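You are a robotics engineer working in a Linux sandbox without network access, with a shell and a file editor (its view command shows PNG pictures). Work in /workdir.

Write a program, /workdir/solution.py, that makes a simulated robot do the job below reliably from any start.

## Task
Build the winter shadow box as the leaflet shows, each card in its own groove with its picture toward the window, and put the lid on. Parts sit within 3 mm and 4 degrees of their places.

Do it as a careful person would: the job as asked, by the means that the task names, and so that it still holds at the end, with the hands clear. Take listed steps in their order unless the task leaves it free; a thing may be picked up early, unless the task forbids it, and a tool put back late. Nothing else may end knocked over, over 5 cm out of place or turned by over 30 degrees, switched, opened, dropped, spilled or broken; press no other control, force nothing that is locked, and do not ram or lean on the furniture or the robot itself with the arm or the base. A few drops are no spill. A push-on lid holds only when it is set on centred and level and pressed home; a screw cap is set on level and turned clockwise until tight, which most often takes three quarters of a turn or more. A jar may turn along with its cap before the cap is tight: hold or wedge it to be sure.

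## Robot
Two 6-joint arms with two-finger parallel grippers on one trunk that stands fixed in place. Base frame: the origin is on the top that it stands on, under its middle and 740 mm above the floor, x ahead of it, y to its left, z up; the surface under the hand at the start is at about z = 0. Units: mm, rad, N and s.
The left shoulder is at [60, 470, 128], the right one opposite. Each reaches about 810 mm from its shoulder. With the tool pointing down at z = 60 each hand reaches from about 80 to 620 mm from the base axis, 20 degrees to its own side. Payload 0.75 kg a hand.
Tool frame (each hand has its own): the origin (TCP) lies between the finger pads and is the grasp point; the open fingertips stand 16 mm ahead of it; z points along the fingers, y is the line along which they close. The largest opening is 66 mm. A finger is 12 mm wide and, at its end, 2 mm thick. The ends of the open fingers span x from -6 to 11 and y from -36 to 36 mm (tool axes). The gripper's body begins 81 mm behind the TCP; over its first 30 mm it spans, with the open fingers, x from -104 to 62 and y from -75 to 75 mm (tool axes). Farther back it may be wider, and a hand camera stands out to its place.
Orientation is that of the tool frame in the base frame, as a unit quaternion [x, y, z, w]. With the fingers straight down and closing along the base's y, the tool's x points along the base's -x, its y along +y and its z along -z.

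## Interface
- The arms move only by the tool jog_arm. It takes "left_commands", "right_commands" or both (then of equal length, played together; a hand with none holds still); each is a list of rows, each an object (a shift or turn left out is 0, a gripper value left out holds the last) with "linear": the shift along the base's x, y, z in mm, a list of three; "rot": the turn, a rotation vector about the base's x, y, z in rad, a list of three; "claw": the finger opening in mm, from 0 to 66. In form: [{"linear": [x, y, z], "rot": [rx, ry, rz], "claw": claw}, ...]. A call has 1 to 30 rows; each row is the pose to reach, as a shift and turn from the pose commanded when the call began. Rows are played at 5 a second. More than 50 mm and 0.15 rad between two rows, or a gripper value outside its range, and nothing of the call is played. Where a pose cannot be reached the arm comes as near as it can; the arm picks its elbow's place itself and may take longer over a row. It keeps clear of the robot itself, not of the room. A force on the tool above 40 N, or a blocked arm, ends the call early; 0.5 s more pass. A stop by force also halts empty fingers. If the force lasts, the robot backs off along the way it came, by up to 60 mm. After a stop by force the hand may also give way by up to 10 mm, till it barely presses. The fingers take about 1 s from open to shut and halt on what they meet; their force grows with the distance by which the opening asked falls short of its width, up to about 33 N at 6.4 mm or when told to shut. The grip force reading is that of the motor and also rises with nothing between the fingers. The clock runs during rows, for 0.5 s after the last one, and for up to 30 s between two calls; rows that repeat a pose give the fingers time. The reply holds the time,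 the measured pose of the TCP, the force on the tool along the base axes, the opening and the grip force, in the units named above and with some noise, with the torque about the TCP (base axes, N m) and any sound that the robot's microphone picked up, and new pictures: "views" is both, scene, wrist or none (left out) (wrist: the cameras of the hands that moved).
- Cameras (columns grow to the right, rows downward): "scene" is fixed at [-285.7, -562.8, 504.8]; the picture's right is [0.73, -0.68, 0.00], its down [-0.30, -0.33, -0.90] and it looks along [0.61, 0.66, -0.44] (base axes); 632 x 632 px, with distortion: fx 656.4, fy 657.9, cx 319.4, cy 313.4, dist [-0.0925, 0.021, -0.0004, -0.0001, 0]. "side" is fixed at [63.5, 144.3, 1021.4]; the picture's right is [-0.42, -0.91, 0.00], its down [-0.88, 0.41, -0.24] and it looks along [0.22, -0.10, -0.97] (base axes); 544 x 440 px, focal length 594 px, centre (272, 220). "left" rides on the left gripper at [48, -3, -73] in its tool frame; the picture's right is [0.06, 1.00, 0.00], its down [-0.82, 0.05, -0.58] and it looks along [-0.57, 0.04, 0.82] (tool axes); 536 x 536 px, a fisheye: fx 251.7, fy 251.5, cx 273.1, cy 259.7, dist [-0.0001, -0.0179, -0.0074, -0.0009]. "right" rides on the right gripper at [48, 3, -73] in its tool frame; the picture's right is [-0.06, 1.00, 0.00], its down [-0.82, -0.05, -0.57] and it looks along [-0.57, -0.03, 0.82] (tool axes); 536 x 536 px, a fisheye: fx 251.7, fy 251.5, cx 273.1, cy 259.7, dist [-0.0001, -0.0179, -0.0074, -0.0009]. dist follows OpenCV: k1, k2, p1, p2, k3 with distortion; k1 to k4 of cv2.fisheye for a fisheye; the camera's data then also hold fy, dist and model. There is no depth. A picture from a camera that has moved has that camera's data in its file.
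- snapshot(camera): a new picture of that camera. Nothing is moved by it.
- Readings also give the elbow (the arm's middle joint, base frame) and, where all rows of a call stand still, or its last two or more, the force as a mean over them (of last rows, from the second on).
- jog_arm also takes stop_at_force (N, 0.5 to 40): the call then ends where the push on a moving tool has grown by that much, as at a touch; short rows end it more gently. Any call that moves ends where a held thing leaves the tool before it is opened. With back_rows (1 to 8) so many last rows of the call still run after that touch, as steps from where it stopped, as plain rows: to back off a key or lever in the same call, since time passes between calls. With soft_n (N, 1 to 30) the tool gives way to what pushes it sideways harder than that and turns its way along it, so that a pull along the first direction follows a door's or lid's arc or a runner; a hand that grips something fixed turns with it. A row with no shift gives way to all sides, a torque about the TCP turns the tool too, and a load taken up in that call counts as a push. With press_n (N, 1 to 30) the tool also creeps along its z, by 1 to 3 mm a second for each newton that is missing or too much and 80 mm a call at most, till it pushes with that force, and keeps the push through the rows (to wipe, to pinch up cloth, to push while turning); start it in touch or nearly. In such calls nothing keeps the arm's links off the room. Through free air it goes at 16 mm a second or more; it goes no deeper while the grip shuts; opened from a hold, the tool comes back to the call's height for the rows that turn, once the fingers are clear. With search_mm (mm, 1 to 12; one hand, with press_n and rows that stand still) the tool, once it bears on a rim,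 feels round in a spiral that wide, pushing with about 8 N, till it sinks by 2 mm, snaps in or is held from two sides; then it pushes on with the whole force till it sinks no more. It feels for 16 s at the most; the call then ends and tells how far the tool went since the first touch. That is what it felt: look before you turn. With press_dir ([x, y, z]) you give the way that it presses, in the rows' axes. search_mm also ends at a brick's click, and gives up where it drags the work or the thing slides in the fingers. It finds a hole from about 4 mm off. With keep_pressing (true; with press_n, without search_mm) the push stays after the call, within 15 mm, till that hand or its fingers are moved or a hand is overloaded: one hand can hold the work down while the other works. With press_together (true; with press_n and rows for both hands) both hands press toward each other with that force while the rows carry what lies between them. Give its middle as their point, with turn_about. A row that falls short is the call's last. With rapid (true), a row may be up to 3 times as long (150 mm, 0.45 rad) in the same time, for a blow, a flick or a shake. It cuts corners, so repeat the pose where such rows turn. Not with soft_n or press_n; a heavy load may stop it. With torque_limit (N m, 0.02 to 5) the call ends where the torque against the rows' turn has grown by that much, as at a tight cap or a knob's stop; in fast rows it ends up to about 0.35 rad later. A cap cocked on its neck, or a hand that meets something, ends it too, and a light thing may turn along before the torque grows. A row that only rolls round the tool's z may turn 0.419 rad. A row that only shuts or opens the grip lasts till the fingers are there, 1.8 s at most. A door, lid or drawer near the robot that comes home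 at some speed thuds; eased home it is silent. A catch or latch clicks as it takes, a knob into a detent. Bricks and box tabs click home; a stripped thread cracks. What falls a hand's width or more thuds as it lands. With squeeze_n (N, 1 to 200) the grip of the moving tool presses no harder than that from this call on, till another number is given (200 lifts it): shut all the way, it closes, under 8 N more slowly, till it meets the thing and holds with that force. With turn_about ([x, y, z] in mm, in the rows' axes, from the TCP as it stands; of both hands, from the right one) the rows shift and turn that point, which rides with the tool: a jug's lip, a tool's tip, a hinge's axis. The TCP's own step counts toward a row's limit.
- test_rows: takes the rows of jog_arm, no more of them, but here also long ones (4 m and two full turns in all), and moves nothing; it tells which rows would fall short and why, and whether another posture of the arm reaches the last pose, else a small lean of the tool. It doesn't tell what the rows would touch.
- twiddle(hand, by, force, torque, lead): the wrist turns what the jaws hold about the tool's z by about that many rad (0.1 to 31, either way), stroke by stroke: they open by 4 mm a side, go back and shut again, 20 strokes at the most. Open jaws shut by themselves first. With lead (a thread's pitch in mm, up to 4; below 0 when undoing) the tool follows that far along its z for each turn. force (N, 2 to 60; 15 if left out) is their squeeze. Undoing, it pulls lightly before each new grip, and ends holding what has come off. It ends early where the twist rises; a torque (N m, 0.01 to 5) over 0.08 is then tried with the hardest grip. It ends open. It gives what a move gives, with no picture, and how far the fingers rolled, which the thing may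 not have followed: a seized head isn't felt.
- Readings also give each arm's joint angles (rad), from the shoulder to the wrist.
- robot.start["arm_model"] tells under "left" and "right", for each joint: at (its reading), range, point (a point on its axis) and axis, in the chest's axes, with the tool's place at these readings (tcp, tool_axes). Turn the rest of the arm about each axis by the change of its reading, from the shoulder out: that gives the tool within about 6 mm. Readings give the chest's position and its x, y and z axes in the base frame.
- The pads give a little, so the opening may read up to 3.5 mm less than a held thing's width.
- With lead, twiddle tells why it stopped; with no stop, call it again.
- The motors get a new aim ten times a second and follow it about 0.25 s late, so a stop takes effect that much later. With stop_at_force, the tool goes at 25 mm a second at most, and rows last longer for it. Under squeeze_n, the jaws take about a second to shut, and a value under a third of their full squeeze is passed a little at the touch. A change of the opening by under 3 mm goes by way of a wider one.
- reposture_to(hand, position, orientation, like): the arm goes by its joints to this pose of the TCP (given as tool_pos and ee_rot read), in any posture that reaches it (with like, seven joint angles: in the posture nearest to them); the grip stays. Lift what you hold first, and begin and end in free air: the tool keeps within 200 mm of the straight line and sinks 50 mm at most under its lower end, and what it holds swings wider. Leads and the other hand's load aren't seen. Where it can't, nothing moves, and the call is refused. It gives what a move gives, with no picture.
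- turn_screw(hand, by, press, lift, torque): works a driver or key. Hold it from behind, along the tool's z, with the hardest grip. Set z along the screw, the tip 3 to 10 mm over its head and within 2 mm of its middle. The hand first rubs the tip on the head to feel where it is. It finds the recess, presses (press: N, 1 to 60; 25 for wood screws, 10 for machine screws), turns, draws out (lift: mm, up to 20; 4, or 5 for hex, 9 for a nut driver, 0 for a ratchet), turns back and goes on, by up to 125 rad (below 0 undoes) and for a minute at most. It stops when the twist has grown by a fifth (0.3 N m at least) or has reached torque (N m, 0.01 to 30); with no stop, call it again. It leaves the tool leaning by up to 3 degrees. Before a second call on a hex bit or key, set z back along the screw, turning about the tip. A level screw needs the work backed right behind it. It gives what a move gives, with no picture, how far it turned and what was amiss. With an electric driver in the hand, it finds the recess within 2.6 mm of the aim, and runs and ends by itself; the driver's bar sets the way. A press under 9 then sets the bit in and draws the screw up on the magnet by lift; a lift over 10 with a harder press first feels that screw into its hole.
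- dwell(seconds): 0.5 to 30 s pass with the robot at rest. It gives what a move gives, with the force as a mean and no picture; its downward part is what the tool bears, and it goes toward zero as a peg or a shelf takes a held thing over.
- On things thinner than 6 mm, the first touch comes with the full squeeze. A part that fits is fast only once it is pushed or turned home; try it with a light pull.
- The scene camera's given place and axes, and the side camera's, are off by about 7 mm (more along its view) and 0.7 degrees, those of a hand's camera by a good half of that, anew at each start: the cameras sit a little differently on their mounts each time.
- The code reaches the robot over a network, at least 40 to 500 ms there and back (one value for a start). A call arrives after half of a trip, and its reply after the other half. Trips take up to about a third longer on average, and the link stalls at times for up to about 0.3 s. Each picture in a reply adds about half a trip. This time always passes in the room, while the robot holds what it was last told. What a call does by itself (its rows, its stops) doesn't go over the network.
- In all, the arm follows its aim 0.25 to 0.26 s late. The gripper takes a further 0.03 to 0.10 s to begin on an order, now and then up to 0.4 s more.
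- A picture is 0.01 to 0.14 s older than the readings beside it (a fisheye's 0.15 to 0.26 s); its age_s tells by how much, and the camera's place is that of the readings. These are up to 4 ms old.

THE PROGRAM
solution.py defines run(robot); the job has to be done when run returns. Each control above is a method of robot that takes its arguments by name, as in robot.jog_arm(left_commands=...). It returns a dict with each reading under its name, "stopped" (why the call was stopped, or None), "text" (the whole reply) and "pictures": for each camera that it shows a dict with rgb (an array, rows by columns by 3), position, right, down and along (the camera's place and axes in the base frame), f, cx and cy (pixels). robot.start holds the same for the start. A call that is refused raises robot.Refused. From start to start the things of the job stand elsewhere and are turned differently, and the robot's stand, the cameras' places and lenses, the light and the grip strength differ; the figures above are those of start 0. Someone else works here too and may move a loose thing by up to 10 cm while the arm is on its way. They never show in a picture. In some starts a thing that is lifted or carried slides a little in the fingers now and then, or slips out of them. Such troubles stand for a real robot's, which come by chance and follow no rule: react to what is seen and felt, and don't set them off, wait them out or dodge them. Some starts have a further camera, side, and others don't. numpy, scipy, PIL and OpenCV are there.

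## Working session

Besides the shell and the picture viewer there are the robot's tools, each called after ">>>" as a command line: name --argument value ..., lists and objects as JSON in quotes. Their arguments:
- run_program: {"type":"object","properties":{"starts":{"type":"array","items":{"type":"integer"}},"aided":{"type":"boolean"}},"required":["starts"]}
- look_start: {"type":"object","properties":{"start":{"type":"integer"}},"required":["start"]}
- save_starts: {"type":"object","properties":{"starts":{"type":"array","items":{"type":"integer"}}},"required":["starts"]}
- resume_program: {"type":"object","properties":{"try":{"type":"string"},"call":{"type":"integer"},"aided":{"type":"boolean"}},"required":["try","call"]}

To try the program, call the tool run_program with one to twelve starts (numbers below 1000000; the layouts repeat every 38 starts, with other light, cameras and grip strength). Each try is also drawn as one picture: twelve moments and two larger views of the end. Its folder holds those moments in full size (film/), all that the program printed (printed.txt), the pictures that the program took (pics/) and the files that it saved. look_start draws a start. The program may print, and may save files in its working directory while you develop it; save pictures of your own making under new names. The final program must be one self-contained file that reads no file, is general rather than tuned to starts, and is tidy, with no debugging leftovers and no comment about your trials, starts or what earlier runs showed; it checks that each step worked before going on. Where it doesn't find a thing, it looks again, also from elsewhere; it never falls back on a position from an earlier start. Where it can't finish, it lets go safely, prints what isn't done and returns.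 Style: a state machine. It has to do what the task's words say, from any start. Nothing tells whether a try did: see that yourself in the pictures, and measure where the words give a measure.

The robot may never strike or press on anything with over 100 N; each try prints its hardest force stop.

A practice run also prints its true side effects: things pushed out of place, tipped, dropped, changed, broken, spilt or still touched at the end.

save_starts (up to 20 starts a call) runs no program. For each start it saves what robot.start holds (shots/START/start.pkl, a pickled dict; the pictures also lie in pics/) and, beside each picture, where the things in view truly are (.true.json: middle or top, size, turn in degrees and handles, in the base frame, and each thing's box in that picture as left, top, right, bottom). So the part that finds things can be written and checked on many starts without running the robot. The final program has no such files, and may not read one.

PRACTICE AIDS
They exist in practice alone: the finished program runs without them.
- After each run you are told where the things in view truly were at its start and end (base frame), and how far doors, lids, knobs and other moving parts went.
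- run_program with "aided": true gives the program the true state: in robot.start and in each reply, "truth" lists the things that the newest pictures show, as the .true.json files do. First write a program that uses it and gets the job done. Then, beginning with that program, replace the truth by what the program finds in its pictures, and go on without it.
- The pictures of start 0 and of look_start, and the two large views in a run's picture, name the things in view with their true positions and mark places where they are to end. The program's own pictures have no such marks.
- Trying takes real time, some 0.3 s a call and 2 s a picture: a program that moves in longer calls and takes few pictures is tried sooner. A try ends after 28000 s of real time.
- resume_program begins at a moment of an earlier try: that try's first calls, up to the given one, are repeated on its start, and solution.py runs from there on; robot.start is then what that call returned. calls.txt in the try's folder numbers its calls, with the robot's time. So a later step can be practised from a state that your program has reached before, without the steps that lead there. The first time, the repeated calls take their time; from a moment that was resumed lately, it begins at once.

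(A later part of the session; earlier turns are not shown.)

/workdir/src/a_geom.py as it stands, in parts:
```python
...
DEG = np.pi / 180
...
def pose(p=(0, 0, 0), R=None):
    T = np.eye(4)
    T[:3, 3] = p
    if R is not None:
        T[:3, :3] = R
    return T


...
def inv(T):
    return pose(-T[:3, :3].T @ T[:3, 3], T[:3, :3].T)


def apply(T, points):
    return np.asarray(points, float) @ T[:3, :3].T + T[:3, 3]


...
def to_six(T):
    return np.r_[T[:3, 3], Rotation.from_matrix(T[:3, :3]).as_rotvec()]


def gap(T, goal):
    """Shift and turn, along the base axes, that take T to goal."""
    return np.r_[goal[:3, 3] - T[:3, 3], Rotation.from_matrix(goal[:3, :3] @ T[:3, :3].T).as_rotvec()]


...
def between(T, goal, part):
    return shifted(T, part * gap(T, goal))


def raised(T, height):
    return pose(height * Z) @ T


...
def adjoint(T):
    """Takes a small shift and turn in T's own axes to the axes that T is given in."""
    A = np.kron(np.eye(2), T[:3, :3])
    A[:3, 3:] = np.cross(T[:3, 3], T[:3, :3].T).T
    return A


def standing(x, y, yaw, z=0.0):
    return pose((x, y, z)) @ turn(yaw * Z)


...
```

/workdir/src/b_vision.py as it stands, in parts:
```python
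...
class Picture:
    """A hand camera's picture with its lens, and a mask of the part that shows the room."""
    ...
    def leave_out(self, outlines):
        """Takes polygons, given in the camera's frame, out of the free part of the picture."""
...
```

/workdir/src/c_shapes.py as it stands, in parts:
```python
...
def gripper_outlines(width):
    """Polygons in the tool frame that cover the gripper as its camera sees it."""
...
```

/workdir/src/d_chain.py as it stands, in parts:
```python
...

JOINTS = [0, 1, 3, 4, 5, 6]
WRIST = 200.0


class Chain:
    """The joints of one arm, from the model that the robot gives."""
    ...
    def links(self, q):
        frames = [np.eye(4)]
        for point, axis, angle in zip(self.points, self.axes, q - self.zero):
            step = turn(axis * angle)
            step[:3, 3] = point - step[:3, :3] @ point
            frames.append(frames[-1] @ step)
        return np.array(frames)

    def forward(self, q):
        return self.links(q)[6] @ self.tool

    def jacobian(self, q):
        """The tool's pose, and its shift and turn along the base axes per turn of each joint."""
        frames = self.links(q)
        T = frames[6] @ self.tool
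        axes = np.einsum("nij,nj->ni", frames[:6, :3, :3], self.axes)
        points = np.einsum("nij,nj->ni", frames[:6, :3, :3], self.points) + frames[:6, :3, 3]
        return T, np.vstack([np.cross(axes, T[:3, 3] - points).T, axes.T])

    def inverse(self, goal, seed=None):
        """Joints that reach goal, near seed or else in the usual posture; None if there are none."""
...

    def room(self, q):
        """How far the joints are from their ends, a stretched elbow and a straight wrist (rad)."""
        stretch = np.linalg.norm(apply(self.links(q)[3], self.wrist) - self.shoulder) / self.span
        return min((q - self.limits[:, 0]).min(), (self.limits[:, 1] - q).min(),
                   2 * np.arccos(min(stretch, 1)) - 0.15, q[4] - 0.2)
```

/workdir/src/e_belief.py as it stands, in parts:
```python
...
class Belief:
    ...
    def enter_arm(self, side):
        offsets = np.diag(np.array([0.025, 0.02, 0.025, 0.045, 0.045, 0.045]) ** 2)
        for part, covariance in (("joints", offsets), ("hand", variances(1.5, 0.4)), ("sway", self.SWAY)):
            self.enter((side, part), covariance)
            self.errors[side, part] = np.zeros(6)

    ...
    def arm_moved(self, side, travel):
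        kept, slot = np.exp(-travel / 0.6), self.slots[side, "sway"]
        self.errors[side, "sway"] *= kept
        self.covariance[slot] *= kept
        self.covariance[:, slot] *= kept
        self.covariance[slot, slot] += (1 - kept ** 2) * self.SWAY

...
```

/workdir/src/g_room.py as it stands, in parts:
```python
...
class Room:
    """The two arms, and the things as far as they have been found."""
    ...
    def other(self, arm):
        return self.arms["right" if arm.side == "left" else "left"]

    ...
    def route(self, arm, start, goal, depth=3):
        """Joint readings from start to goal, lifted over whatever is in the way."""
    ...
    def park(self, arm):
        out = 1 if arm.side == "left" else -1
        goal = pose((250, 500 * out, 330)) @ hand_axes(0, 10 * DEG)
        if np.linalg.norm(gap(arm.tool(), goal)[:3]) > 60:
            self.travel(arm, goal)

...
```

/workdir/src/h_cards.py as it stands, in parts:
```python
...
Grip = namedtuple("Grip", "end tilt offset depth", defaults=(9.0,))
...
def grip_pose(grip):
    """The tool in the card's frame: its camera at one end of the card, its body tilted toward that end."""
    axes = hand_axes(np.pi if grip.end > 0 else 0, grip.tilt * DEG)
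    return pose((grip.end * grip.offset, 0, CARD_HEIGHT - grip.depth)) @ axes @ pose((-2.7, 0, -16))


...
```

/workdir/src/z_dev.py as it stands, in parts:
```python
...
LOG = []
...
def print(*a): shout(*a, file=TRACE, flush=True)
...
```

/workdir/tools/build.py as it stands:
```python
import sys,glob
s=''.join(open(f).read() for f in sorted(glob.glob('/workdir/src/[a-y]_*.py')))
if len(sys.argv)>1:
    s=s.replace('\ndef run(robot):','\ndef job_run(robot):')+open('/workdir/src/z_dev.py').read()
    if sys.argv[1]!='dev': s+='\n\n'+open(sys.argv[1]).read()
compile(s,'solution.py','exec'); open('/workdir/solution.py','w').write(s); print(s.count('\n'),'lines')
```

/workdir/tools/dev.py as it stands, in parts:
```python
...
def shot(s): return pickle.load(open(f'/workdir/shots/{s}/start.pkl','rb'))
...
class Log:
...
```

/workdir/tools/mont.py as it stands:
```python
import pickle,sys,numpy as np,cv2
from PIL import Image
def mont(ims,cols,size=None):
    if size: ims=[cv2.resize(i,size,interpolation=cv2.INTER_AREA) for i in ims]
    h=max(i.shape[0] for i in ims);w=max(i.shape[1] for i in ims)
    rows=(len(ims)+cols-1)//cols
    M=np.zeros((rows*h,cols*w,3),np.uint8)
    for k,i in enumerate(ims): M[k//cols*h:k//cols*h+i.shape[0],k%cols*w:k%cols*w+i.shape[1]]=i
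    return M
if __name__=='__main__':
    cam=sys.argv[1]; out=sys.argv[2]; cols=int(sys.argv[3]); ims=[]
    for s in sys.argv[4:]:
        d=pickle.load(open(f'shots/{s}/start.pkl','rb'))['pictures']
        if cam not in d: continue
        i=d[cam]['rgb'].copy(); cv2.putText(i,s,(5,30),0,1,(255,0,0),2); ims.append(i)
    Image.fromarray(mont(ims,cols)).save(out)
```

```bash
cd /workdir/tools; head -c 900 ../runs/010_start1/trace.txt; cat > m3.py <<'E'
from dev import *
def moments(ch,q):
    fr=ch.links(q); T,J=ch.jacobian(q)
    axes=np.einsum("nij,nj->ni",fr[:6,:3,:3],ch.axes); pts=np.einsum("nij,nj->ni",fr[:6,:3,:3],ch.points)+fr[:6,:3,3]
    P=np.array([pts[2],apply(T,(0,0,-200)),T[:3,3]]); seg=[P[0]-pts[1],P[1]-P[0],P[2]-P[1]]
    m=np.array([[np.cross(s,-Z)@a for s in seg] for a in axes])/300; m[2,0]=0; m[3:,:2]=0
    return m
def data(d,side):
    g=Log(d); st=shot(int(d.split('start')[1])); ch=Chain(st['arm_model'][side],pose(st['chest position']))
    M=[l for l in g.L if l['kind']=='move' and l['side']==side]; out=[]; prev=None
    for m in M:
        q=ch.inverse(m['read'],m['q']); 
        if prev is not None: out.append((q,q-prev[0],m['aim']-q,m['aim']-prev[1],m['rows'],moments(ch,q),ch))
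        prev=(q,m['aim'])
    return out
if __name__=='__main__':
  for d in ('010_start1','010_start5'):
    for side in('left','right'):
        D=data(d,side); dq=np.array([x[1] for x in D]); L=np.array([x[2] for x in D])*1e3; mo=np.array([x[5] for x in D]); da=np.array([x[3] for x in D])
        print(d,side)
        for j in range(6):
            ok=(np.abs(dq[:,j])>.0015)&(np.sign(dq[:,j])==np.sign(da[:,j]))&(np.abs(dq).max(1)<.1); s=np.sign(dq[ok,j])
            tau=mo[ok,j]@[1,.75,.35] if j==1 else mo[ok,j].sum(1)
            A=np.c_[np.ones(ok.sum()),s,mo[ok,j]]
            if j in(1,2): A=np.c_[A,s[:,None]*mo[ok,j]]
            x=np.linalg.lstsq(np.r_[A,.01*np.eye(A.shape[1])],np.r_[L[ok,j],np.zeros(A.shape[1])],rcond=None)[0]; r=L[ok,j]-A@x
            print(j,ok.sum(),x.round(1),'rms %.1f'%r.std())
E
python3 m3.py
```

```text
t: 1.1
left_tool_pos: [311.7, 169.7, 324.7]
left_ee_rot: [0.0, 1.0, 0.008, -0.004]
left_force: [-7.3, 9.9, -9.4]
left_wrist_torque: [-0.16, -0.18, -0.02]
left_width: 66.0
left_grasp_force: 0.0
left_joint angles: [0.874, 0.201, 0.0, 0.979, -0.002, 1.979, 0.873]
left_elbow: [136.1, 378.8, 410.0]
right [ 0.    0.   -4.6   0.01  0.   -0.  ]
t: 2.4
left_tool_pos: [311.7, 169.7, 325.4]
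left_ee_rot: [0.0, 1.0, 0.007, -0.004]
left_force: [-6.5, 8.5, -8.5]
left_wrist_torque: [-0.23, -0.15, 0.03]
left_width: 66.0
left_grasp_force: 0.0
left_joint angles: [0.874, 0.202, 0.0, 0.976, -0.002, 1.983, 0.873]
left_elbow: [136.1, 378.8, 410.0]
right_ [ 0.    0.1  -5.6  -0.01  0.01  0.  ]
010_start1 left
0 106 [0.1 1.9 0.  0.  0. ] rms 1.8
1 107 [ 48.1   6.4 -17.5 -63.2  -0.4  10.5   8.4   3.8] rms 2.1
2 106 [-130.  -128.3    0.   125.    -4.8   -0.   133.3   -4.7] rms 2.9
3 98 [-0.   2.3  0.   0.  -9.5] rms 2.4
4 98 [-0.2  2.9  0.   0.  -5.9] rms 3.0
5 107 [0.1 2.3 0.  0.  3. ] rms 2.7
010_start1 right
0 43 [0.5 1.9 0.  0.  0. ] rms 1.7
1 43 [ -52.1 -261.3  -18.8   37.7   -7.9    7.   277.4   -1.6] rms 1.7
2 45 [ -89.8 -200.6   -0.    84.4   -4.4    0.   207.9    9.9] rms 2.2
3 37 [ -1.1   2.2   0.    0.  -17. ] rms 2.8
4 43 [-0.7  3.6  0.   0.  -9.1] rms 2.2
5 45 [ 1.   1.6  0.   0.  -1.1] rms 3.0
010_start5 left
0 100 [-0.3  1.3  0.   0.   0. ] rms 2.4
1 108 [ 129.9  124.6  -18.1 -144.    -0.3    9.2 -112.     5.4] rms 2.4
2 108 [-148.7 -247.8    0.   143.8   -1.3   -0.   254.6   -6.8] rms 3.4
3 97 [  0.5   2.3   0.    0.  -10.4] rms 2.5
4 97 [ -0.7   1.3   0.    0.  -10.1] rms 3.1
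5 102 [ 0.4  2.5  0.   0.  -8.8] rms 3.1
010_start5 right
0 44 [0.4 2.4 0.  0.  0. ] rms 2.5
1 46 [ -85.2 -157.6  -24.6   71.4    3.7   10.1  172.2  -10.2] rms 2.8
2 48 [  20.9 -143.    -0.   -26.4   -7.9    0.   148.2   -1.7] rms 3.4
3 42 [ -0.3   2.5   0.    0.  -11.2] rms 1.9
4 47 [ -0.4   2.9   0.    0.  -10.2] rms 2.8
5 45 [1.1 2.3 0.  0.  0.1] rms 3.6
```

```bash
cd /workdir/tools; cat > m4.py <<'E'
from m3 import *
ALL=[]
for d in ('010_start1','010_start5'):
  for side in('left','right'):
    D=data(d,side); dq=np.array([x[1] for x in D]); L=np.array([x[2] for x in D])*1e3; mo=np.array([x[5] for x in D]); da=np.array([x[3] for x in D])
    ALL.append((dq,L,mo,da)); out=[]
    for j in range(6):
        ok=(np.abs(dq[:,j])>.0015)&(np.sign(dq[:,j])==np.sign(da[:,j]))&(np.abs(dq).max(1)<.1); s=np.sign(dq[ok,j])
        tau=mo[ok,j]@[1,.62,.35]
        A=np.c_[s,tau,s*np.abs(tau)][:,:1 if j in(0,5) else 2 if j>2 else 3]
        if j==2: A=A[:,:2]
        x=np.linalg.lstsq(A,L[ok,j],rcond=None)[0]; r=L[ok,j]-A@x
        out.append(f'{x.round(1)} {r.std():.1f}')
    print(d,side,*out)
dq,L,mo,da=ALL[0]
f={'float':lambda x:'%5.1f'%x}
for i in range(0,34): print('da',np.array2string(da[i]*1e3,formatter=f) if abs(da[i]).max()<.1 else ' '*37,'dq',np.array2string(dq[i]*1e3,formatter=f) if abs(da[i]).max()<.1 else ' '*37,'L',np.array2string(L[i],formatter=f))
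E
python3 m4.py
```

```text
010_start1 left [1.9] 1.8 [  8.4 -21.8  10.2] 2.5 [ 4.3 -9.1] 3.1 [  2.3 -27.1] 2.4 [  2.9 -19.9] 3.0 [2.3] 2.7
010_start1 right [1.9] 1.7 [ 10.3 -22.5   8.1] 2.4 [ 6.6 -9.1] 2.7 [  2.2 -54.2] 2.8 [  3.6 -23.1] 2.2 [1.6] 3.0
010_start5 left [1.3] 2.4 [  7.4 -20.5   9.3] 2.7 [ 5.  -8.3] 3.9 [  2.3 -28.9] 2.5 [  1.4 -39.8] 3.1 [2.5] 3.1
010_start5 right [2.4] 2.5 [  6.  -23.1  13.2] 3.4 [ 4.8 -8.6] 3.5 [  2.5 -33.3] 1.9 [  3.  -27.8] 2.8 [2.2] 3.6
da [-16.0 -36.0  20.0  16.0  16.0  16.0] dq [-11.8 -37.2  22.2  11.9   6.3  22.1] L [ -2.5 -26.0  -1.1   4.5   5.8   4.4]
da [ -2.3  -4.2   2.2   2.8   1.5   2.6] dq [ -3.0  -3.4   1.8   3.2   4.1   3.7] L [ -1.9 -26.7  -0.6   4.1   3.2   3.3]
da [ -1.8  -2.0   4.0   2.1   2.9   4.9] dq [ -2.3  -3.3   2.0   6.0   3.3   2.3] L [ -1.4 -25.4   1.3   0.2   2.8   5.9]
da [ -4.8  -3.9   3.2   2.1   1.6   4.9] dq [ -2.5  -2.9   3.0   0.4   2.7   5.9] L [ -3.8 -26.4   1.5   1.8   1.8   4.9]
da [ -3.1  -1.5   3.5   4.1   3.5   4.7] dq [ -2.8  -4.5   3.6   2.9   0.5  11.7] L [ -4.0 -23.4   1.5   3.0   4.8  -2.1]
da [ 44.0  83.6 -52.9 -43.1 -41.6 -49.1] dq [ 36.6  59.5 -38.1 -37.9 -34.7 -46.4] L [  3.4   0.7 -13.3  -2.3  -2.1  -4.8]
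da [  1.2   3.1  -2.8  -1.2  -3.6  -4.4] dq [  1.5   2.2  -3.6  -0.8  -4.3  -6.8] L [  3.1   1.6 -12.6  -2.7  -1.4  -2.5]
da [  3.4   2.0  -4.4  -3.0  -3.0  -4.0] dq [  1.2   0.5  -3.4  -0.4   0.1  -5.1] L [  5.3   3.2 -13.5  -5.4  -4.5  -1.4]
da [  1.6   4.3  -3.7  -4.1  -1.8  -4.2] dq [  2.3   4.2  -2.8  -7.2  -1.9  -2.2] L [  4.6   3.2 -14.5  -2.3  -4.4  -3.4]
da [  1.8   1.3  -4.4  -4.4  -4.5  -2.9] dq [  2.1   4.8 -10.0  -5.2  -1.3  -4.4] L [  4.3  -0.2  -8.9  -1.6  -7.6  -1.9]
da                                       dq                                       L [ -8.1  -0.6  -9.5  13.8  -6.2 -11.6]
da [ 16.0  36.0 -20.0  16.0  16.0 -16.0] dq [  6.4  34.9 -17.6  23.4   6.7 -21.8] L [  1.5   0.5 -11.9   6.4   3.1  -5.8]
da [  4.3   1.7  -2.5   2.3   3.8  -1.7] dq [  7.5   5.5  -5.0  -0.2   3.3  -3.5] L [ -1.7  -3.4  -9.4   8.9   3.6  -4.0]
da [  2.6   1.0  -2.0   2.7   1.4  -3.5] dq [ -0.2  -1.0  -0.4  10.2   1.0  -6.6] L [  1.1  -1.4 -11.1   1.3   4.0  -0.9]
da [  2.5   3.9  -3.6   2.7   4.5  -3.5] dq [  2.1   0.4  -1.0  -0.8   1.7   1.0] L [  1.5   2.1 -13.7   4.8   6.7  -5.5]
da [  4.2   2.4  -3.2   1.8   5.0  -2.0] dq [  6.0   2.7  -2.6  -2.1   3.6  -6.4] L [ -0.2   1.8 -14.3   8.7   8.1  -1.0]
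da [-45.6 -80.9  51.3 -41.5 -46.6  42.7] dq [-45.2 -48.8  36.8 -30.9 -31.2  38.1] L [ -0.7 -30.4   0.3  -1.9  -7.3   3.6]
da [ -2.0  -1.3   2.0  -4.1  -3.8   1.5] dq [ -0.7  -7.7   7.3  -7.2  -8.1   2.1] L [ -2.0 -23.9  -5.0   1.3  -3.0   3.0]
da [ -2.5  -2.7   3.7  -2.8  -3.3   4.4] dq [ -0.2  -0.4  -0.5  -4.6   0.4   2.8] L [ -4.3 -26.2  -0.9   3.0  -6.7   4.5]
da [ -3.9  -2.5   2.8  -2.5  -1.4   1.8] dq [ -5.7  -0.2   0.5  -0.1  -0.3   5.7] L [ -2.5 -28.5   1.5   0.6  -7.9   0.7]
da [ -2.1  -2.3   2.3  -3.3  -4.9   4.1] dq [ -2.6  -2.3  -0.8  -0.6  -3.8   0.2] L [ -2.1 -28.4   4.5  -2.1  -9.0   4.6]
da                                       dq                                       L [  3.9  -2.7  -9.7  -9.4  -6.0   3.5]
da [-16.0 -36.0 -20.0  16.0  16.0 -16.0] dq [ -9.1  -4.4 -16.4   6.5   6.8  -9.5] L [ -3.0 -34.4 -13.3   0.1   3.2  -3.0]
da [ -2.2  -4.1  -3.1   1.6   4.9  -2.6] dq [ -1.6  -0.9  -8.6   0.9   8.5  -6.2] L [ -3.6 -37.5  -7.8   0.8  -0.4   0.5]
da [ -2.2  -4.4  -1.5   3.9   1.8  -2.6] dq [ -1.2  -6.6  -3.8   1.8   3.4  -3.3] L [ -4.6 -35.3  -5.5   2.9  -2.0   1.2]
da [ -1.9  -4.4  -2.6   4.9   3.5  -3.8] dq [ -1.8  -3.2  -0.6   2.6  -0.2  -2.5] L [ -4.8 -36.5  -7.5   5.3   1.7  -0.1]
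da [ -3.1  -2.2  -2.6   4.8   1.8  -5.0] dq [ -3.8  -6.6  -1.9   8.7   3.0  -3.7] L [ -4.1 -32.1  -8.2   1.3   0.6  -1.3]
da [ 41.4  87.1  49.7 -47.2 -43.9  45.9] dq [ 37.2  58.1  43.8 -41.8 -43.9  45.7] L [  0.1  -3.2  -2.3  -4.1   0.6  -1.0]
da [  4.0   2.4   3.6  -2.5  -2.5   3.0] dq [  1.5   1.3   1.8  -1.5  -0.5   4.3] L [  2.7  -2.0  -0.5  -5.1  -1.5  -2.3]
da [  1.1   3.0   4.9  -2.1  -4.0   2.8] dq [  2.5   2.5   5.1  -4.0  -4.9  -1.1] L [  1.3  -1.6  -0.8  -3.2  -0.6   1.6]
da [  1.8   4.6   1.1  -2.2  -5.0   2.0] dq [  0.6   2.4   2.5  -1.5  -2.4   4.0] L [  2.4   0.6  -2.1  -3.9  -3.2  -0.4]
da [  4.4   3.4   4.2  -3.5  -2.5   4.0] dq [  6.6   1.9   6.0  -6.6  -5.2   1.5] L [  0.2   2.1  -4.0  -0.9  -0.4   2.2]
da                                       dq                                       L [  9.1 -32.8   2.4  -9.6   6.9   8.8]
da [ 16.0 -36.0 -20.0 -16.0 -16.0  16.0] dq [ 21.5 -35.4  -7.9 -19.2  -2.2  22.9] L [  3.6 -33.4  -9.7  -6.4  -6.9   1.8]
```

```bash
cd /workdir/tools; cat > m5.py <<'E'
from m3 import *
for d in ('010_start1','010_start5'):
  for side in('left',):
    D=data(d,side); Q=np.array([x[0] for x in D]); dq=np.array([x[1] for x in D]); L=np.array([x[2] for x in D])*1e3; mo=np.array([x[5] for x in D]); da=np.array([x[3] for x in D])
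    for j in range(6):
        ok=(np.abs(dq).max(1)<.1); s=np.sign(da[ok,j])
        tau=mo[ok,j]@[1,.62,.35]
        A=np.c_[s,tau,s*np.abs(tau)][:,:1 if j in(0,5) else 2 if j>2 else 3]
        x=np.linalg.lstsq(A,L[ok,j],rcond=None)[0]; r=L[ok,j]-A@x
        w=np.arange(5,1500,.25); E=np.exp(1j*np.outer(w,Q[ok,j])); P=np.abs(E@r)/len(r)*2; P2=np.abs(E@(r*s))/len(r)*2; P3=np.abs(E.mean(1))
        print(d,j,'rms %.1f'%r.std(),*['| w %.1f amp %.2f'%(w[p.argmax()],p.max()) for p in(P,P2,P3)], 'lag1 %.2f'%np.corrcoef(r[1:],r[:-1])[0,1])
E
python3 m5.py
```

```text
010_start1 0 rms 1.8 | w 154.8 amp 1.14 | w 20.5 amp 1.03 | w 9.2 amp 0.43 lag1 0.40
010_start1 1 rms 2.4 | w 5.0 amp 1.91 | w 179.2 amp 1.42 | w 5.0 amp 0.36 lag1 0.41
010_start1 2 rms 3.1 | w 98.8 amp 1.56 | w 5.0 amp 1.76 | w 8.8 amp 0.45 lag1 0.47
010_start1 3 rms 2.5 | w 167.5 amp 1.41 | w 230.2 amp 1.52 | w 14.2 amp 0.50 lag1 0.21
010_start1 4 rms 3.0 | w 50.8 amp 2.09 | w 32.8 amp 1.51 | w 5.0 amp 0.70 lag1 0.37
010_start1 5 rms 2.7 | w 133.0 amp 1.43 | w 75.0 amp 1.37 | w 20.0 amp 0.51 lag1 0.35
010_start5 0 rms 2.4 | w 31.8 amp 1.16 | w 132.2 amp 1.11 | w 9.2 amp 0.43 lag1 0.30
010_start5 1 rms 2.7 | w 5.0 amp 1.53 | w 110.8 amp 1.51 | w 5.0 amp 0.36 lag1 0.44
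010_start5 2 rms 3.8 | w 174.8 amp 2.34 | w 96.2 amp 2.74 | w 8.8 amp 0.45 lag1 0.48
010_start5 3 rms 2.6 | w 20.8 amp 1.45 | w 229.5 amp 1.55 | w 14.2 amp 0.50 lag1 0.28
010_start5 4 rms 3.0 | w 58.5 amp 1.06 | w 37.2 amp 1.21 | w 5.0 amp 0.70 lag1 0.34
010_start5 5 rms 3.2 | w 179.5 amp 2.11 | w 75.8 amp 1.80 | w 11.0 amp 0.51 lag1 0.31
```

```bash
cd /workdir; python3 - <<'E'
p='src/d_chain.py'; s=open(p).read()
s=s.replace('''    def room(self, q):''','''    def burden(self, q):
        """The moment of the arm's weight about each joint; about 1 at the shoulder at middle reach."""
        frames = self.links(q)
        axes = np.einsum("nij,nj->ni", frames[:6, :3, :3], self.axes)
        knots = [self.shoulder, apply(frames[3], self.points[2]), apply(frames[3], self.wrist), (frames[6] @ self.tool)[:3, 3]]
        moments = axes @ np.cross(np.diff(knots, axis=0), -Z).T / 300
        moments[2:, 0] = moments[3:, 1] = 0
        return moments @ (1, 0.62, 0.35)

    def room(self, q):''')
s=s.replace("JOINTS = [0, 1, 3, 4, 5, 6]\n","JOINTS = [0, 1, 3, 4, 5, 6]\nSHOULDER = np.eye(6)[1]\n")
open(p,'w').write(s)
E
cat > src/f_arm.py <<'E'


# ------------------------------------------------------------------ the arms

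class Trouble(Exception):
    """A step did not work out."""


class Stopped(Trouble):
    """The robot ended a move early."""


class Arm:
    """Moves one hand to true poses. It leads each soft joint by its sag and its friction."""

    SAG = np.array([0, 22, 8.8, 29, 27, 0]) * 1e-3
    DRAG = np.array([2, 8, 5, 2.3, 2.8, 2.2]) * 1e-3
    JERK = 2e-3
    TEAMS = [[j for j in range(6) if n >> j & 1] for n in range(1, 64)]

    def __init__(self, robot, side, belief):
        self.robot, self.side, self.belief = robot, side, belief
        start = robot.start
        chest = pose(start["chest position"], np.array(start["chest axes"], float).T)
        self.chain = Chain(start["arm_model"][side], chest)
        belief.enter_arm(side)
        self.q = np.array(start[side + "_joint angles"])[JOINTS]
        self.read(start)
        self.command, self.aim = self.read_pose, self.q.copy()
        self.trim = np.zeros((3, 6))
        self.mount = inv(self.read_pose) @ Picture(start["pictures"][side]).read_pose
        self.load = None

    def read(self, reply):
        self.read_pose = pose(reply[self.side + "_tool_pos"], Rotation.from_quat(reply[self.side + "_ee_rot"]).as_matrix())
        coarse = np.array(reply[self.side + "_joint angles"])[JOINTS]
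        fine = self.chain.inverse(self.read_pose, coarse)
        q = coarse if fine is None else fine
        self.belief.arm_moved(self.side, np.linalg.norm(q - self.q))
        self.q, self.width = q, reply[self.side + "_width"]

    def wake(self):
        """Rises a little by a move to a given pose, after which the commanded pose is known."""
        goal = raised(self.read_pose, 25)
        reply = self.robot.reposture_to(hand=self.side, position=goal[:3, 3].tolist(),
                                        orientation=Rotation.from_matrix(goal[:3, :3]).as_quat().tolist())
        self.read(reply)
        self.command = self.read_pose if reply["stopped"] else goal
        self.aim = self.chain.inverse(self.command, self.q)

    def tool(self, q=None):
        offsets, hand = self.belief.offsets(self.side)
        return self.chain.forward((self.q if q is None else q) + offsets) @ hand

    def camera(self):
        return self.tool() @ self.mount

    def solve(self, T, seed=None):
        """Joint readings at which the hand truly is at T, or None."""
        offsets, hand = self.belief.offsets(self.side)
        q = self.chain.inverse(T @ inv(hand), None if seed is None else seed + offsets)
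        return None if q is None else q - offsets

    def room(self, T):
        q = self.solve(T)
        return -1.0 if q is None else self.chain.room(q)

    def snapshot(self):
        reply = self.robot.jog_arm(**{self.side + "_commands": [{"linear": [0, 0, 0]}]}, views="wrist")
        self.read(reply)
        return Picture(reply["pictures"][self.side])

    def picture(self):
        pic = self.snapshot()
        pic.leave_out([apply(inv(self.mount), corners) for corners in gripper_outlines(self.width)])
        return pic

    def play(self, aims, claw=None, **options):
        """Sends joint aims as rows; rows are put in between where two lie far apart."""
        poses, last = [], self.command
        for T in map(self.chain.forward, aims):
            step = gap(last, T)
            count = int(max(np.linalg.norm(step[:3]) / 45, np.linalg.norm(step[3:]) / 0.14)) + 1
            poses += [between(last, T, (k + 1) / count) for k in range(count)]
            last = T
        for first in range(0, len(poses), 30):
            part = poses[first:first + 30]
            rows = [{"linear": step[:3].tolist(), "rot": step[3:].tolist()} for step in (gap(self.command, T) for T in part)]
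            for row in rows if claw is not None else ():
                row["claw"] = float(claw)
            reply = self.robot.jog_arm(**{self.side + "_commands": rows}, **options)
            self.read(reply)
            if reply["stopped"]:
                self.command, self.aim = self.read_pose, self.q.copy()
                raise Stopped(reply["stopped"])
            self.command = part[-1]
        self.aim = np.array(aims[-1])

    def lead(self, q, heading):
        """How far the aims must lie beyond the joints while these turn the given ways."""
        burden = self.chain.burden(q)
        drag = self.DRAG + 0.01 * SHOULDER * np.abs(burden)
        return heading * drag - self.SAG * burden + self.trim[heading + 1, range(6)]

    def follow(self, path, claw=None, learn=True, **options):
        """Takes the joints through the readings in path; a joint that need not turn keeps its aim."""
        start, turning_point, heading, aims = self.q.copy(), self.q.copy(), np.zeros(6, int), []
        for q in path:
            moving = np.abs(q - turning_point) > 0.0005
            heading[moving], turning_point[moving] = np.sign(q - turning_point)[moving], q[moving]
            aims.append(np.where(heading, q + self.lead(q, heading), self.aim))
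        self.play(aims + [aims[-1]], claw, **options)
        if learn:
            short, stuck = path[-1] - self.q, np.abs(self.q - start) < 0.0008
            change = np.where(stuck, 0.5 * short + 0.001 * heading, 0.35 * short) * np.abs(heading)
            self.trim[heading + 1, range(6)] = np.clip(self.trim[heading + 1, range(6)] + change, -0.012, 0.012)

    def line(self, goals, pace=12.0):
        """Joint readings along straight lines through the goals, pace mm a row."""
        path, last = [self.q], self.tool()
        for goal in goals:
            step = gap(last, goal)
            count = int(max(np.linalg.norm(step[:3]), 300 * np.linalg.norm(step[3:])) / pace) + 1
            for k in range(count):
                q = self.solve(between(last, goal, (k + 1) / count), path[-1])
                if q is None or self.chain.room(q) < 0:
                    raise Trouble(f"the {self.side} arm cannot reach")
                path.append(q)
            last = goal
        return path[1:]

    def go(self, *goals, pace=12.0, **options):
        self.follow(self.line(goals, pace), **options)

    def levers(self, frame):
        """Shift and turn of a frame that rides on the tool, in its own axes, per turn of each joint."""
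        tool, J = self.chain.jacobian(self.q + self.belief.offsets(self.side)[0])
        return adjoint(inv(self.tool() @ frame) @ pose(tool[:3, 3])) @ J

    def miss(self, goal, frame):
        """What is left to go until a frame that rides on the tool is at goal: mm and degrees in its axes."""
        return to_six(inv(self.tool() @ frame) @ goal) / [1, 1, 1, DEG, DEG, DEG]

    def nudge(self, miss, frame, tolerance, **options):
        """Makes up for a small miss with as few joints as will do, since each joint moves in jerks."""
        J = self.levers(frame) / np.array([1, 1, 1, DEG, DEG, DEG])[:, None] / np.array(tolerance)[:, None]
        wanted, choices = miss / tolerance, []
        for team in self.TEAMS:
            step = np.zeros(6)
            step[team] = np.linalg.solve(J[:, team].T @ J[:, team] + 1e3 * np.eye(len(team)), J[:, team].T @ wanted)
            left = np.maximum(np.abs(wanted - J @ step) - 0.4, 0)
            choices.append((20 * left @ left + ((self.JERK * J[:, team]) ** 2).sum(), step))
        step = min(choices, key=lambda choice: choice[0])[1]
        count = int(np.abs(step).max() / 0.008) + 2
        self.follow(np.linspace(self.q, self.q + step, count + 1)[1:], **options)

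    def settle(self, goal, frame, tolerance, tries=12):
        """Corrects until a frame that rides on the tool is within tolerance of goal."""
        for n in range(tries + 1):
            miss = self.miss(goal, frame)
            if (np.abs(miss) <= np.multiply(tolerance, 1 + 0.1 * max(n - 6, 0))).all():
                return True
            if n < tries:
                self.nudge(miss, frame, tolerance)
        return False

    def sink(self, depth, frame, pace=1.5, **options):
        """Lowers a frame that rides on the tool by the shoulder alone, which leaves its other places as they are."""
        rate = (self.tool() @ frame)[2, :3] @ self.levers(frame)[:3, 1]
        self.follow(np.linspace(self.q, self.q - SHOULDER * depth / rate, int(abs(depth) / pace) + 2)[1:], **options)

    def grip(self, opening, **options):
        self.play([self.aim] * 3, opening, **options)
E
cat > exp/servo2.py <<'E'
def experiment(robot):
    room = Room(robot); rng = np.random.default_rng(2)
    for arm in room.arms.values(): arm.wake()
    arm = room.arms['left']; room.park(room.other(arm)); n = 0; S = []
    while n < 16:
        g = Grip(1, rng.choice([0, 0, 20]), 32); G = grip_pose(g); F = inv(G)
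        C = standing(rng.uniform(120, 400), rng.uniform(80, 280), rng.uniform(-3, 3), 160); T = C @ G
        if min(arm.room(T), arm.room(raised(T, 20))) < 0.15: continue
        n += 1; r = {}
        arm.follow(room.route(arm, arm.q, arm.solve(raised(T, 20)))); r['travel'] = arm.miss(raised(C, 20), F)
        arm.go(T, pace=5); r['go'] = arm.miss(C, F)
        k = len(LOG); ok = arm.settle(C, F, (1, .4, 1.5, .8, .6, .22)); r['n'] = np.array([len(LOG) - k, ok]); r['settle'] = arm.miss(C, F)
        P = arm.tool() @ F; arm.grip(66); arm.grip(66); r['rest'] = arm.miss(P, F)
        P = arm.tool() @ F; q = arm.q; arm.sink(12, F); r['sink'] = arm.miss(raised(P, -12), F); r['dq'] = (arm.q - q) * 1e3
        arm.go(raised(T, 5), pace=5); arm.settle(C, F, (1, .6, 1.5, .8, .6, .3))
        P = arm.tool() @ F; arm.go(raised(P, -12) @ G, pace=1.5); r['slow'] = arm.miss(raised(P, -12), F)
        S.append(r)
    for k in S[0]:
        A = np.array([r[k] for r in S]); print(k, 'mean', A.mean(0), 'sd', A.std(0), 'max', np.abs(A).max(0))
    print([int(r['n'][0]) for r in S], arm.trim * 1e3)
    print(np.array([np.r_[r['sink'], r['dq']] for r in S]))
E
python3 tools/build.py exp/servo2.py
```

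```text
1155 lines
```

>>> run_program --starts '[5]' --aided true

```text
start 5: the program ran to its end; ended at 441 s after 225 calls; force stops 0; side effects: none; picture: runs/011_start5/film.png
truly, at the start (base frame, mm): shadow box case middle [215.0, 97.0, 67.0], turned 24.0 degrees; foil card middle [258.0, 292.0, 61.0], turned -113.0 degrees; sky card middle [264.0, -80.0, 61.0], turned -85.0 degrees; mountain card middle [147.0, 339.0, 61.0], turned -113.0 degrees; forest card middle [343.0, -72.0, 61.0], turned -85.0 degrees; village card middle [221.0, 308.0, 61.0], turned -113.0 degrees; snowman card middle [224.0, -83.0, 61.0], turned -85.0 degrees; tree card middle [304.0, -76.0, 61.0], turned -85.0 degrees; arch card middle [184.0, 324.0, 61.0], turned -113.0 degrees; shadow box lid middle [81.0, -142.0, 15.0], turned 160.0 degrees; slotted rack middle [282.0, -78.0, 10.0], turned -85.0 degrees; leaflet middle [556.0, 9.0, 131.0], turned -93.0 degrees; slotted rack middle [204.0, 315.0, 10.0], turned -113.0 degrees; lock bar middle [337.0, -374.0, 10.0], turned -90.0 degrees; letter u block middle [222.0, -381.0, 12.0], turned -93.0 degrees; letter e block middle [376.0, -442.0, 12.0], turned -87.0 degrees
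truly, at the end (base frame, mm): shadow box case middle [215.0, 97.0, 67.0], turned 24.0 degrees; foil card middle [258.0, 292.0, 61.0], turned -113.0 degrees; sky card middle [264.0, -80.0, 61.0], turned -85.0 degrees; mountain card middle [147.0, 339.0, 61.0], turned -113.0 degrees; forest card middle [343.0, -72.0, 61.0], turned -85.0 degrees; village card middle [221.0, 308.0, 61.0], turned -113.0 degrees; snowman card middle [224.0, -83.0, 61.0], turned -85.0 degrees; tree card middle [304.0, -76.0, 61.0], turned -85.0 degrees; arch card middle [184.0, 324.0, 61.0], turned -113.0 degrees; shadow box lid middle [81.0, -142.0, 15.0], turned 160.0 degrees; slotted rack middle [204.0, 315.0, 10.0], turned -113.0 degrees; letter i block middle [220.0, -504.0, 12.0], turned -90.0 degrees; letter e block middle [302.0, -500.0, 12.0], turned -92.0 degrees; letter r block middle [222.0, -443.0, 12.0], turned -97.0 degrees; spacing block middle [297.0, -443.0, 9.0], turned -95.0 degrees; letter u block middle [222.0, -381.0, 12.0], turned -93.0 degrees
cpu 2 pics 0 moves 220
```

```bash
cd /workdir; cat runs/011_start5/trace.txt
```

```text
travel mean [-0.05 -0.15  0.32 -0.03 -0.01  0.07] sd [1.5  1.14 0.88 0.15 0.24 0.19] max [3.28 3.05 2.57 0.28 0.45 0.41]
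go mean [-0.01  0.08 -0.09 -0.02  0.01  0.03] sd [0.72 0.79 0.75 0.13 0.15 0.12] max [1.37 1.29 1.57 0.24 0.33 0.3 ]
n mean [3.44 1.  ] sd [3.71 0.  ] max [12  1]
settle mean [ 0.04 -0.02  0.34  0.11 -0.03  0.02] sd [0.54 0.22 0.83 0.23 0.2  0.13] max [0.88 0.62 1.43 0.52 0.34 0.25]
rest mean [-0.   -0.03 -0.05  0.01 -0.   -0.02] sd [0.17 0.31 0.4  0.07 0.03 0.05] max [0.36 0.72 0.74 0.16 0.07 0.15]
sink mean [ 0.24  0.53  0.84 -0.02  0.03 -0.01] sd [0.91 0.86 1.29 1.84 1.29 0.13] max [1.9  2.28 4.14 2.91 2.2  0.32]
dq mean [-0.27 37.27  2.3  -0.02 -1.12 -0.23] sd [2.74 7.17 3.98 3.56 3.96 2.56] max [ 7.37 54.34 10.07  8.17 10.56  5.41]
slow mean [ 0.06  0.18 -0.17  0.05  0.    0.03] sd [1.24 0.58 0.69 0.1  0.18 0.12] max [2.5  1.33 1.77 0.18 0.36 0.26]
[2, 12, 2, 2, 4, 9, 0, 3, 10, 0, 1, 0, 6, 3, 1, 0] [[-1.44  2.37 -6.48  2.75  1.74 -0.13]
 [ 0.    0.    0.    0.    0.    0.  ]
 [-2.61  3.53 -1.82  2.16  0.31 -0.25]]
[[  0.41  -0.85  -0.09   2.45  -1.5    0.07   1.94  47.42   1.46  -4.27   1.02  -0.16]
 [  0.28   0.24   0.44   2.01  -1.33  -0.01  -0.22  37.83  -0.44  -0.06   4.65  -0.33]
 [ -1.63   0.86  -0.01  -1.94  -0.82  -0.05  -2.22  37.95   4.37  -2.06  -4.78  -3.31]
 [  1.9    0.39  -1.63  -1.65   1.05   0.     2.61  35.8   -3.27   1.74   1.48   2.82]
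 [  0.49   2.04  -0.99  -2.2   -0.44  -0.1   -0.73  41.54  -2.59   3.13  -0.32   1.01]
 [ -0.12   0.04   2.1    0.81  -1.79  -0.1   -0.23  30.38   8.19   0.49  -4.33   1.44]
 [  1.45   0.94   2.11  -1.4    0.37   0.32   2.28  25.77  10.07   0.42 -10.56  -3.15]
 [  1.14   0.21   0.75   1.45   1.55  -0.13   0.93  36.94  -0.51  -3.95   1.23   3.05]
 [  0.39   1.26   1.13  -2.1   -0.17  -0.01   1.31  37.07   2.83   0.15  -3.19   1.21]
 [  1.31  -0.18   1.8    0.     2.2    0.     2.64  39.09   1.81  -1.89  -2.49   2.46]
 [ -0.28   0.65   0.53  -2.66  -0.64  -0.15  -5.78  45.72  -0.     4.63   1.78  -2.74]
 [ -0.25   0.07   4.14   2.05  -0.81  -0.04  -1.25  33.59   9.96   3.28  -4.93   1.66]
 [  0.46   2.28   1.08   0.69   2.     0.25   0.18  33.88  -1.12  -8.17   3.23  -5.41]
 [ -1.1   -0.29   0.62   0.91   1.64  -0.01   0.96  27.78   1.85   1.44   3.13   1.13]
 [  0.02   1.36   0.68  -1.64   0.53   0.     0.68  31.17   3.9   -1.83  -5.12   0.54]
 [ -0.66  -0.61   0.76   2.91  -1.37  -0.14  -7.37  54.34   0.24   6.55   1.2   -3.96]]
```

```bash
cd /workdir; python3 - <<'E'
p='src/f_arm.py'; s=open(p).read()
s=s.replace("aims.append(np.where(heading, q + self.lead(q, heading), self.aim))","aims.append(np.where(heading, q, start) + self.lead(q, heading))")
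s=s.replace("""        return heading * drag - self.SAG * burden + self.trim[heading + 1, range(6)]""","""        return heading * drag - self.SAG * burden + np.where(heading, self.trim[(heading + 1) // 2, range(6)], self.trim.mean(0))""")
s=s.replace("self.trim = np.zeros((3, 6))","self.trim = np.zeros((2, 6))")
s=s.replace("self.trim[heading + 1, range(6)] = np.clip(self.trim[heading + 1, range(6)] + change, -0.012, 0.012)","self.trim[(heading + 1) // 2, range(6)] += change\n            self.trim = np.clip(self.trim, -0.012, 0.012)")
open(p,'w').write(s)
E
cat > exp/servo2.py <<'E'
def experiment(robot):
    room = Room(robot); rng = np.random.default_rng(2)
    for arm in room.arms.values(): arm.wake()
    arm = room.arms['left']; room.park(room.other(arm)); n = 0; S = []
    while n < 14:
        g = Grip(1, rng.choice([0, 0, 20]), 32); G = grip_pose(g); F = inv(G)
        C = standing(rng.uniform(120, 400), rng.uniform(80, 280), rng.uniform(-3, 3), 165); T = C @ G
        if min(arm.room(T), arm.room(raised(T, 20))) < 0.15: continue
        n += 1; r = {}
        arm.follow(room.route(arm, arm.q, arm.solve(raised(T, 20))))
        arm.go(T, pace=5)
        k = len(LOG); ok = arm.settle(C, F, (1, .4, 1.5, .8, .6, .22)); r['n'] = np.array([len(LOG) - k, ok])
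        P = arm.tool() @ F; arm.follow([arm.q]); r['relax'] = arm.miss(P, F)
        P = arm.tool() @ F; q = arm.q; arm.follow([arm.q] * 8); r['rest'] = arm.miss(P, F); r['rest dq'] = (arm.q - q) * 1e3
        P = arm.tool() @ F; q = arm.q; arm.sink(8, F); r['sink'] = arm.miss(raised(P, -8), F); r['dq'] = (arm.q - q) * 1e3
        P = arm.tool() @ F; q = arm.q; arm.sink(8, F, .4); r['sink slow'] = arm.miss(raised(P, -8), F); r['dq slow'] = (arm.q - q) * 1e3
        for pace in (4, 1.5, .4):
            arm.go(raised(T, 5), pace=5); arm.go(T, pace=2)
            P = arm.tool() @ F; arm.go(raised(P, -8) @ G, pace=pace); r[f'go {pace}'] = arm.miss(raised(P, -8), F)
        S.append(r)
    for k in S[0]:
        A = np.array([r[k] for r in S]); print(k, 'mean', A.mean(0), 'sd', A.std(0), 'max', np.abs(A).max(0))
    print([int(r['n'][0]) for r in S], arm.trim * 1e3)
E
python3 tools/build.py exp/servo2.py
```

```text
1158 lines
```

>>> run_program --starts '[5]' --aided true

```text
start 5: the program ran to its end; ended at 568 s after 245 calls; force stops 0; side effects: none; picture: runs/012_start5/film.png
truly, at the start (base frame, mm): shadow box case middle [215.0, 97.0, 67.0], turned 24.0 degrees; foil card middle [258.0, 292.0, 61.0], turned -113.0 degrees; sky card middle [264.0, -80.0, 61.0], turned -85.0 degrees; mountain card middle [147.0, 339.0, 61.0], turned -113.0 degrees; forest card middle [343.0, -72.0, 61.0], turned -85.0 degrees; village card middle [221.0, 308.0, 61.0], turned -113.0 degrees; snowman card middle [224.0, -83.0, 61.0], turned -85.0 degrees; tree card middle [304.0, -76.0, 61.0], turned -85.0 degrees; arch card middle [184.0, 324.0, 61.0], turned -113.0 degrees; shadow box lid middle [81.0, -142.0, 15.0], turned 160.0 degrees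; slotted rack middle [282.0, -78.0, 10.0], turned -85.0 degrees; leaflet middle [556.0, 9.0, 131.0], turned -93.0 degrees; slotted rack middle [204.0, 315.0, 10.0], turned -113.0 degrees; lock bar middle [337.0, -374.0, 10.0], turned -90.0 degrees; letter u block middle [222.0, -381.0, 12.0], turned -93.0 degrees; letter e block middle [376.0, -442.0, 12.0], turned -87.0 degrees
truly, at the end (base frame, mm): shadow box case middle [215.0, 97.0, 67.0], turned 24.0 degrees; foil card middle [258.0, 292.0, 61.0], turned -113.0 degrees; sky card middle [264.0, -80.0, 61.0], turned -85.0 degrees; mountain card middle [147.0, 339.0, 61.0], turned -113.0 degrees; forest card middle [343.0, -72.0, 61.0], turned -85.0 degrees; village card middle [221.0, 308.0, 61.0], turned -113.0 degrees; snowman card middle [224.0, -83.0, 61.0], turned -85.0 degrees; tree card middle [304.0, -76.0, 61.0], turned -85.0 degrees; arch card middle [184.0, 324.0, 61.0], turned -113.0 degrees; shadow box lid middle [81.0, -142.0, 15.0], turned 160.0 degrees; letter i block middle [220.0, -504.0, 12.0], turned -90.0 degrees; slotted rack middle [204.0, 315.0, 10.0], turned -113.0 degrees; letter e block middle [302.0, -500.0, 12.0], turned -92.0 degrees; letter r block middle [222.0, -443.0, 12.0], turned -97.0 degrees; spacing block middle [297.0, -443.0, 9.0], turned -95.0 degrees; leaflet middle [556.0, 9.0, 131.0], turned -93.0 degrees
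cpu 3 pics 0 moves 240
```

```bash
cd /workdir; cat runs/012_start5/trace.txt
```

```text
n mean [2.07 1.  ] sd [1.53 0.  ] max [6 1]
relax mean [ 0.03 -0.09 -0.05 -0.01 -0.01  0.01] sd [0.19 0.17 0.21 0.04 0.06 0.02] max [0.36 0.51 0.5  0.1  0.15 0.06]
rest mean [ 0.12 -0.03 -0.26 -0.03 -0.04 -0.01] sd [0.27 0.18 0.25 0.05 0.06 0.03] max [0.67 0.41 0.7  0.13 0.16 0.09]
rest dq mean [ 0.05  0.19 -0.98 -0.16  0.82  0.29] sd [0.53 1.03 2.   1.07 1.89 0.8 ] max [1.56 2.05 4.51 2.59 3.58 2.17]
sink mean [ 0.12 -0.01 -0.17 -0.22  0.08  0.02] sd [0.71 0.83 0.67 1.05 0.8  0.05] max [1.53 1.33 1.33 1.78 1.29 0.12]
dq mean [ 0.14 23.43 -0.15  0.62 -0.58  0.07] sd [1.6  4.48 1.62 1.69 1.8  1.4 ] max [ 3.53 30.89  3.53  5.78  3.35  2.63]
sink slow mean [ 0.13  0.16  0.04 -0.22  0.02 -0.04] sd [0.64 0.71 0.91 1.08 0.8  0.1 ] max [1.37 1.34 1.89 1.67 1.38 0.18]
dq slow mean [-0.28 23.74  0.41  0.5  -1.14  0.43] sd [2.   5.05 2.03 2.03 2.08 1.98] max [ 6.55 31.34  4.23  6.01  4.96  3.45]
go 4 mean [ 0.1   0.09 -0.35 -0.01 -0.02 -0.03] sd [0.4  0.42 0.42 0.1  0.05 0.05] max [1.   1.07 1.4  0.24 0.14 0.13]
go 1.5 mean [-0.18  0.1  -0.26  0.03 -0.   -0.01] sd [0.25 0.66 0.63 0.13 0.12 0.07] max [0.52 1.52 1.35 0.29 0.29 0.16]
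go 0.4 mean [-0.02 -0.1  -0.5  -0.05 -0.01 -0.03] sd [0.47 0.61 0.62 0.12 0.13 0.11] max [1.25 1.18 1.32 0.24 0.24 0.29]
[2, 0, 2, 2, 1, 3, 2, 2, 0, 6, 1, 3, 1, 4] [[-0.78 -1.06  6.94  0.95 -5.95 -3.82]
 [-1.51 -1.58  8.73  2.53 -3.72  1.01]]
```

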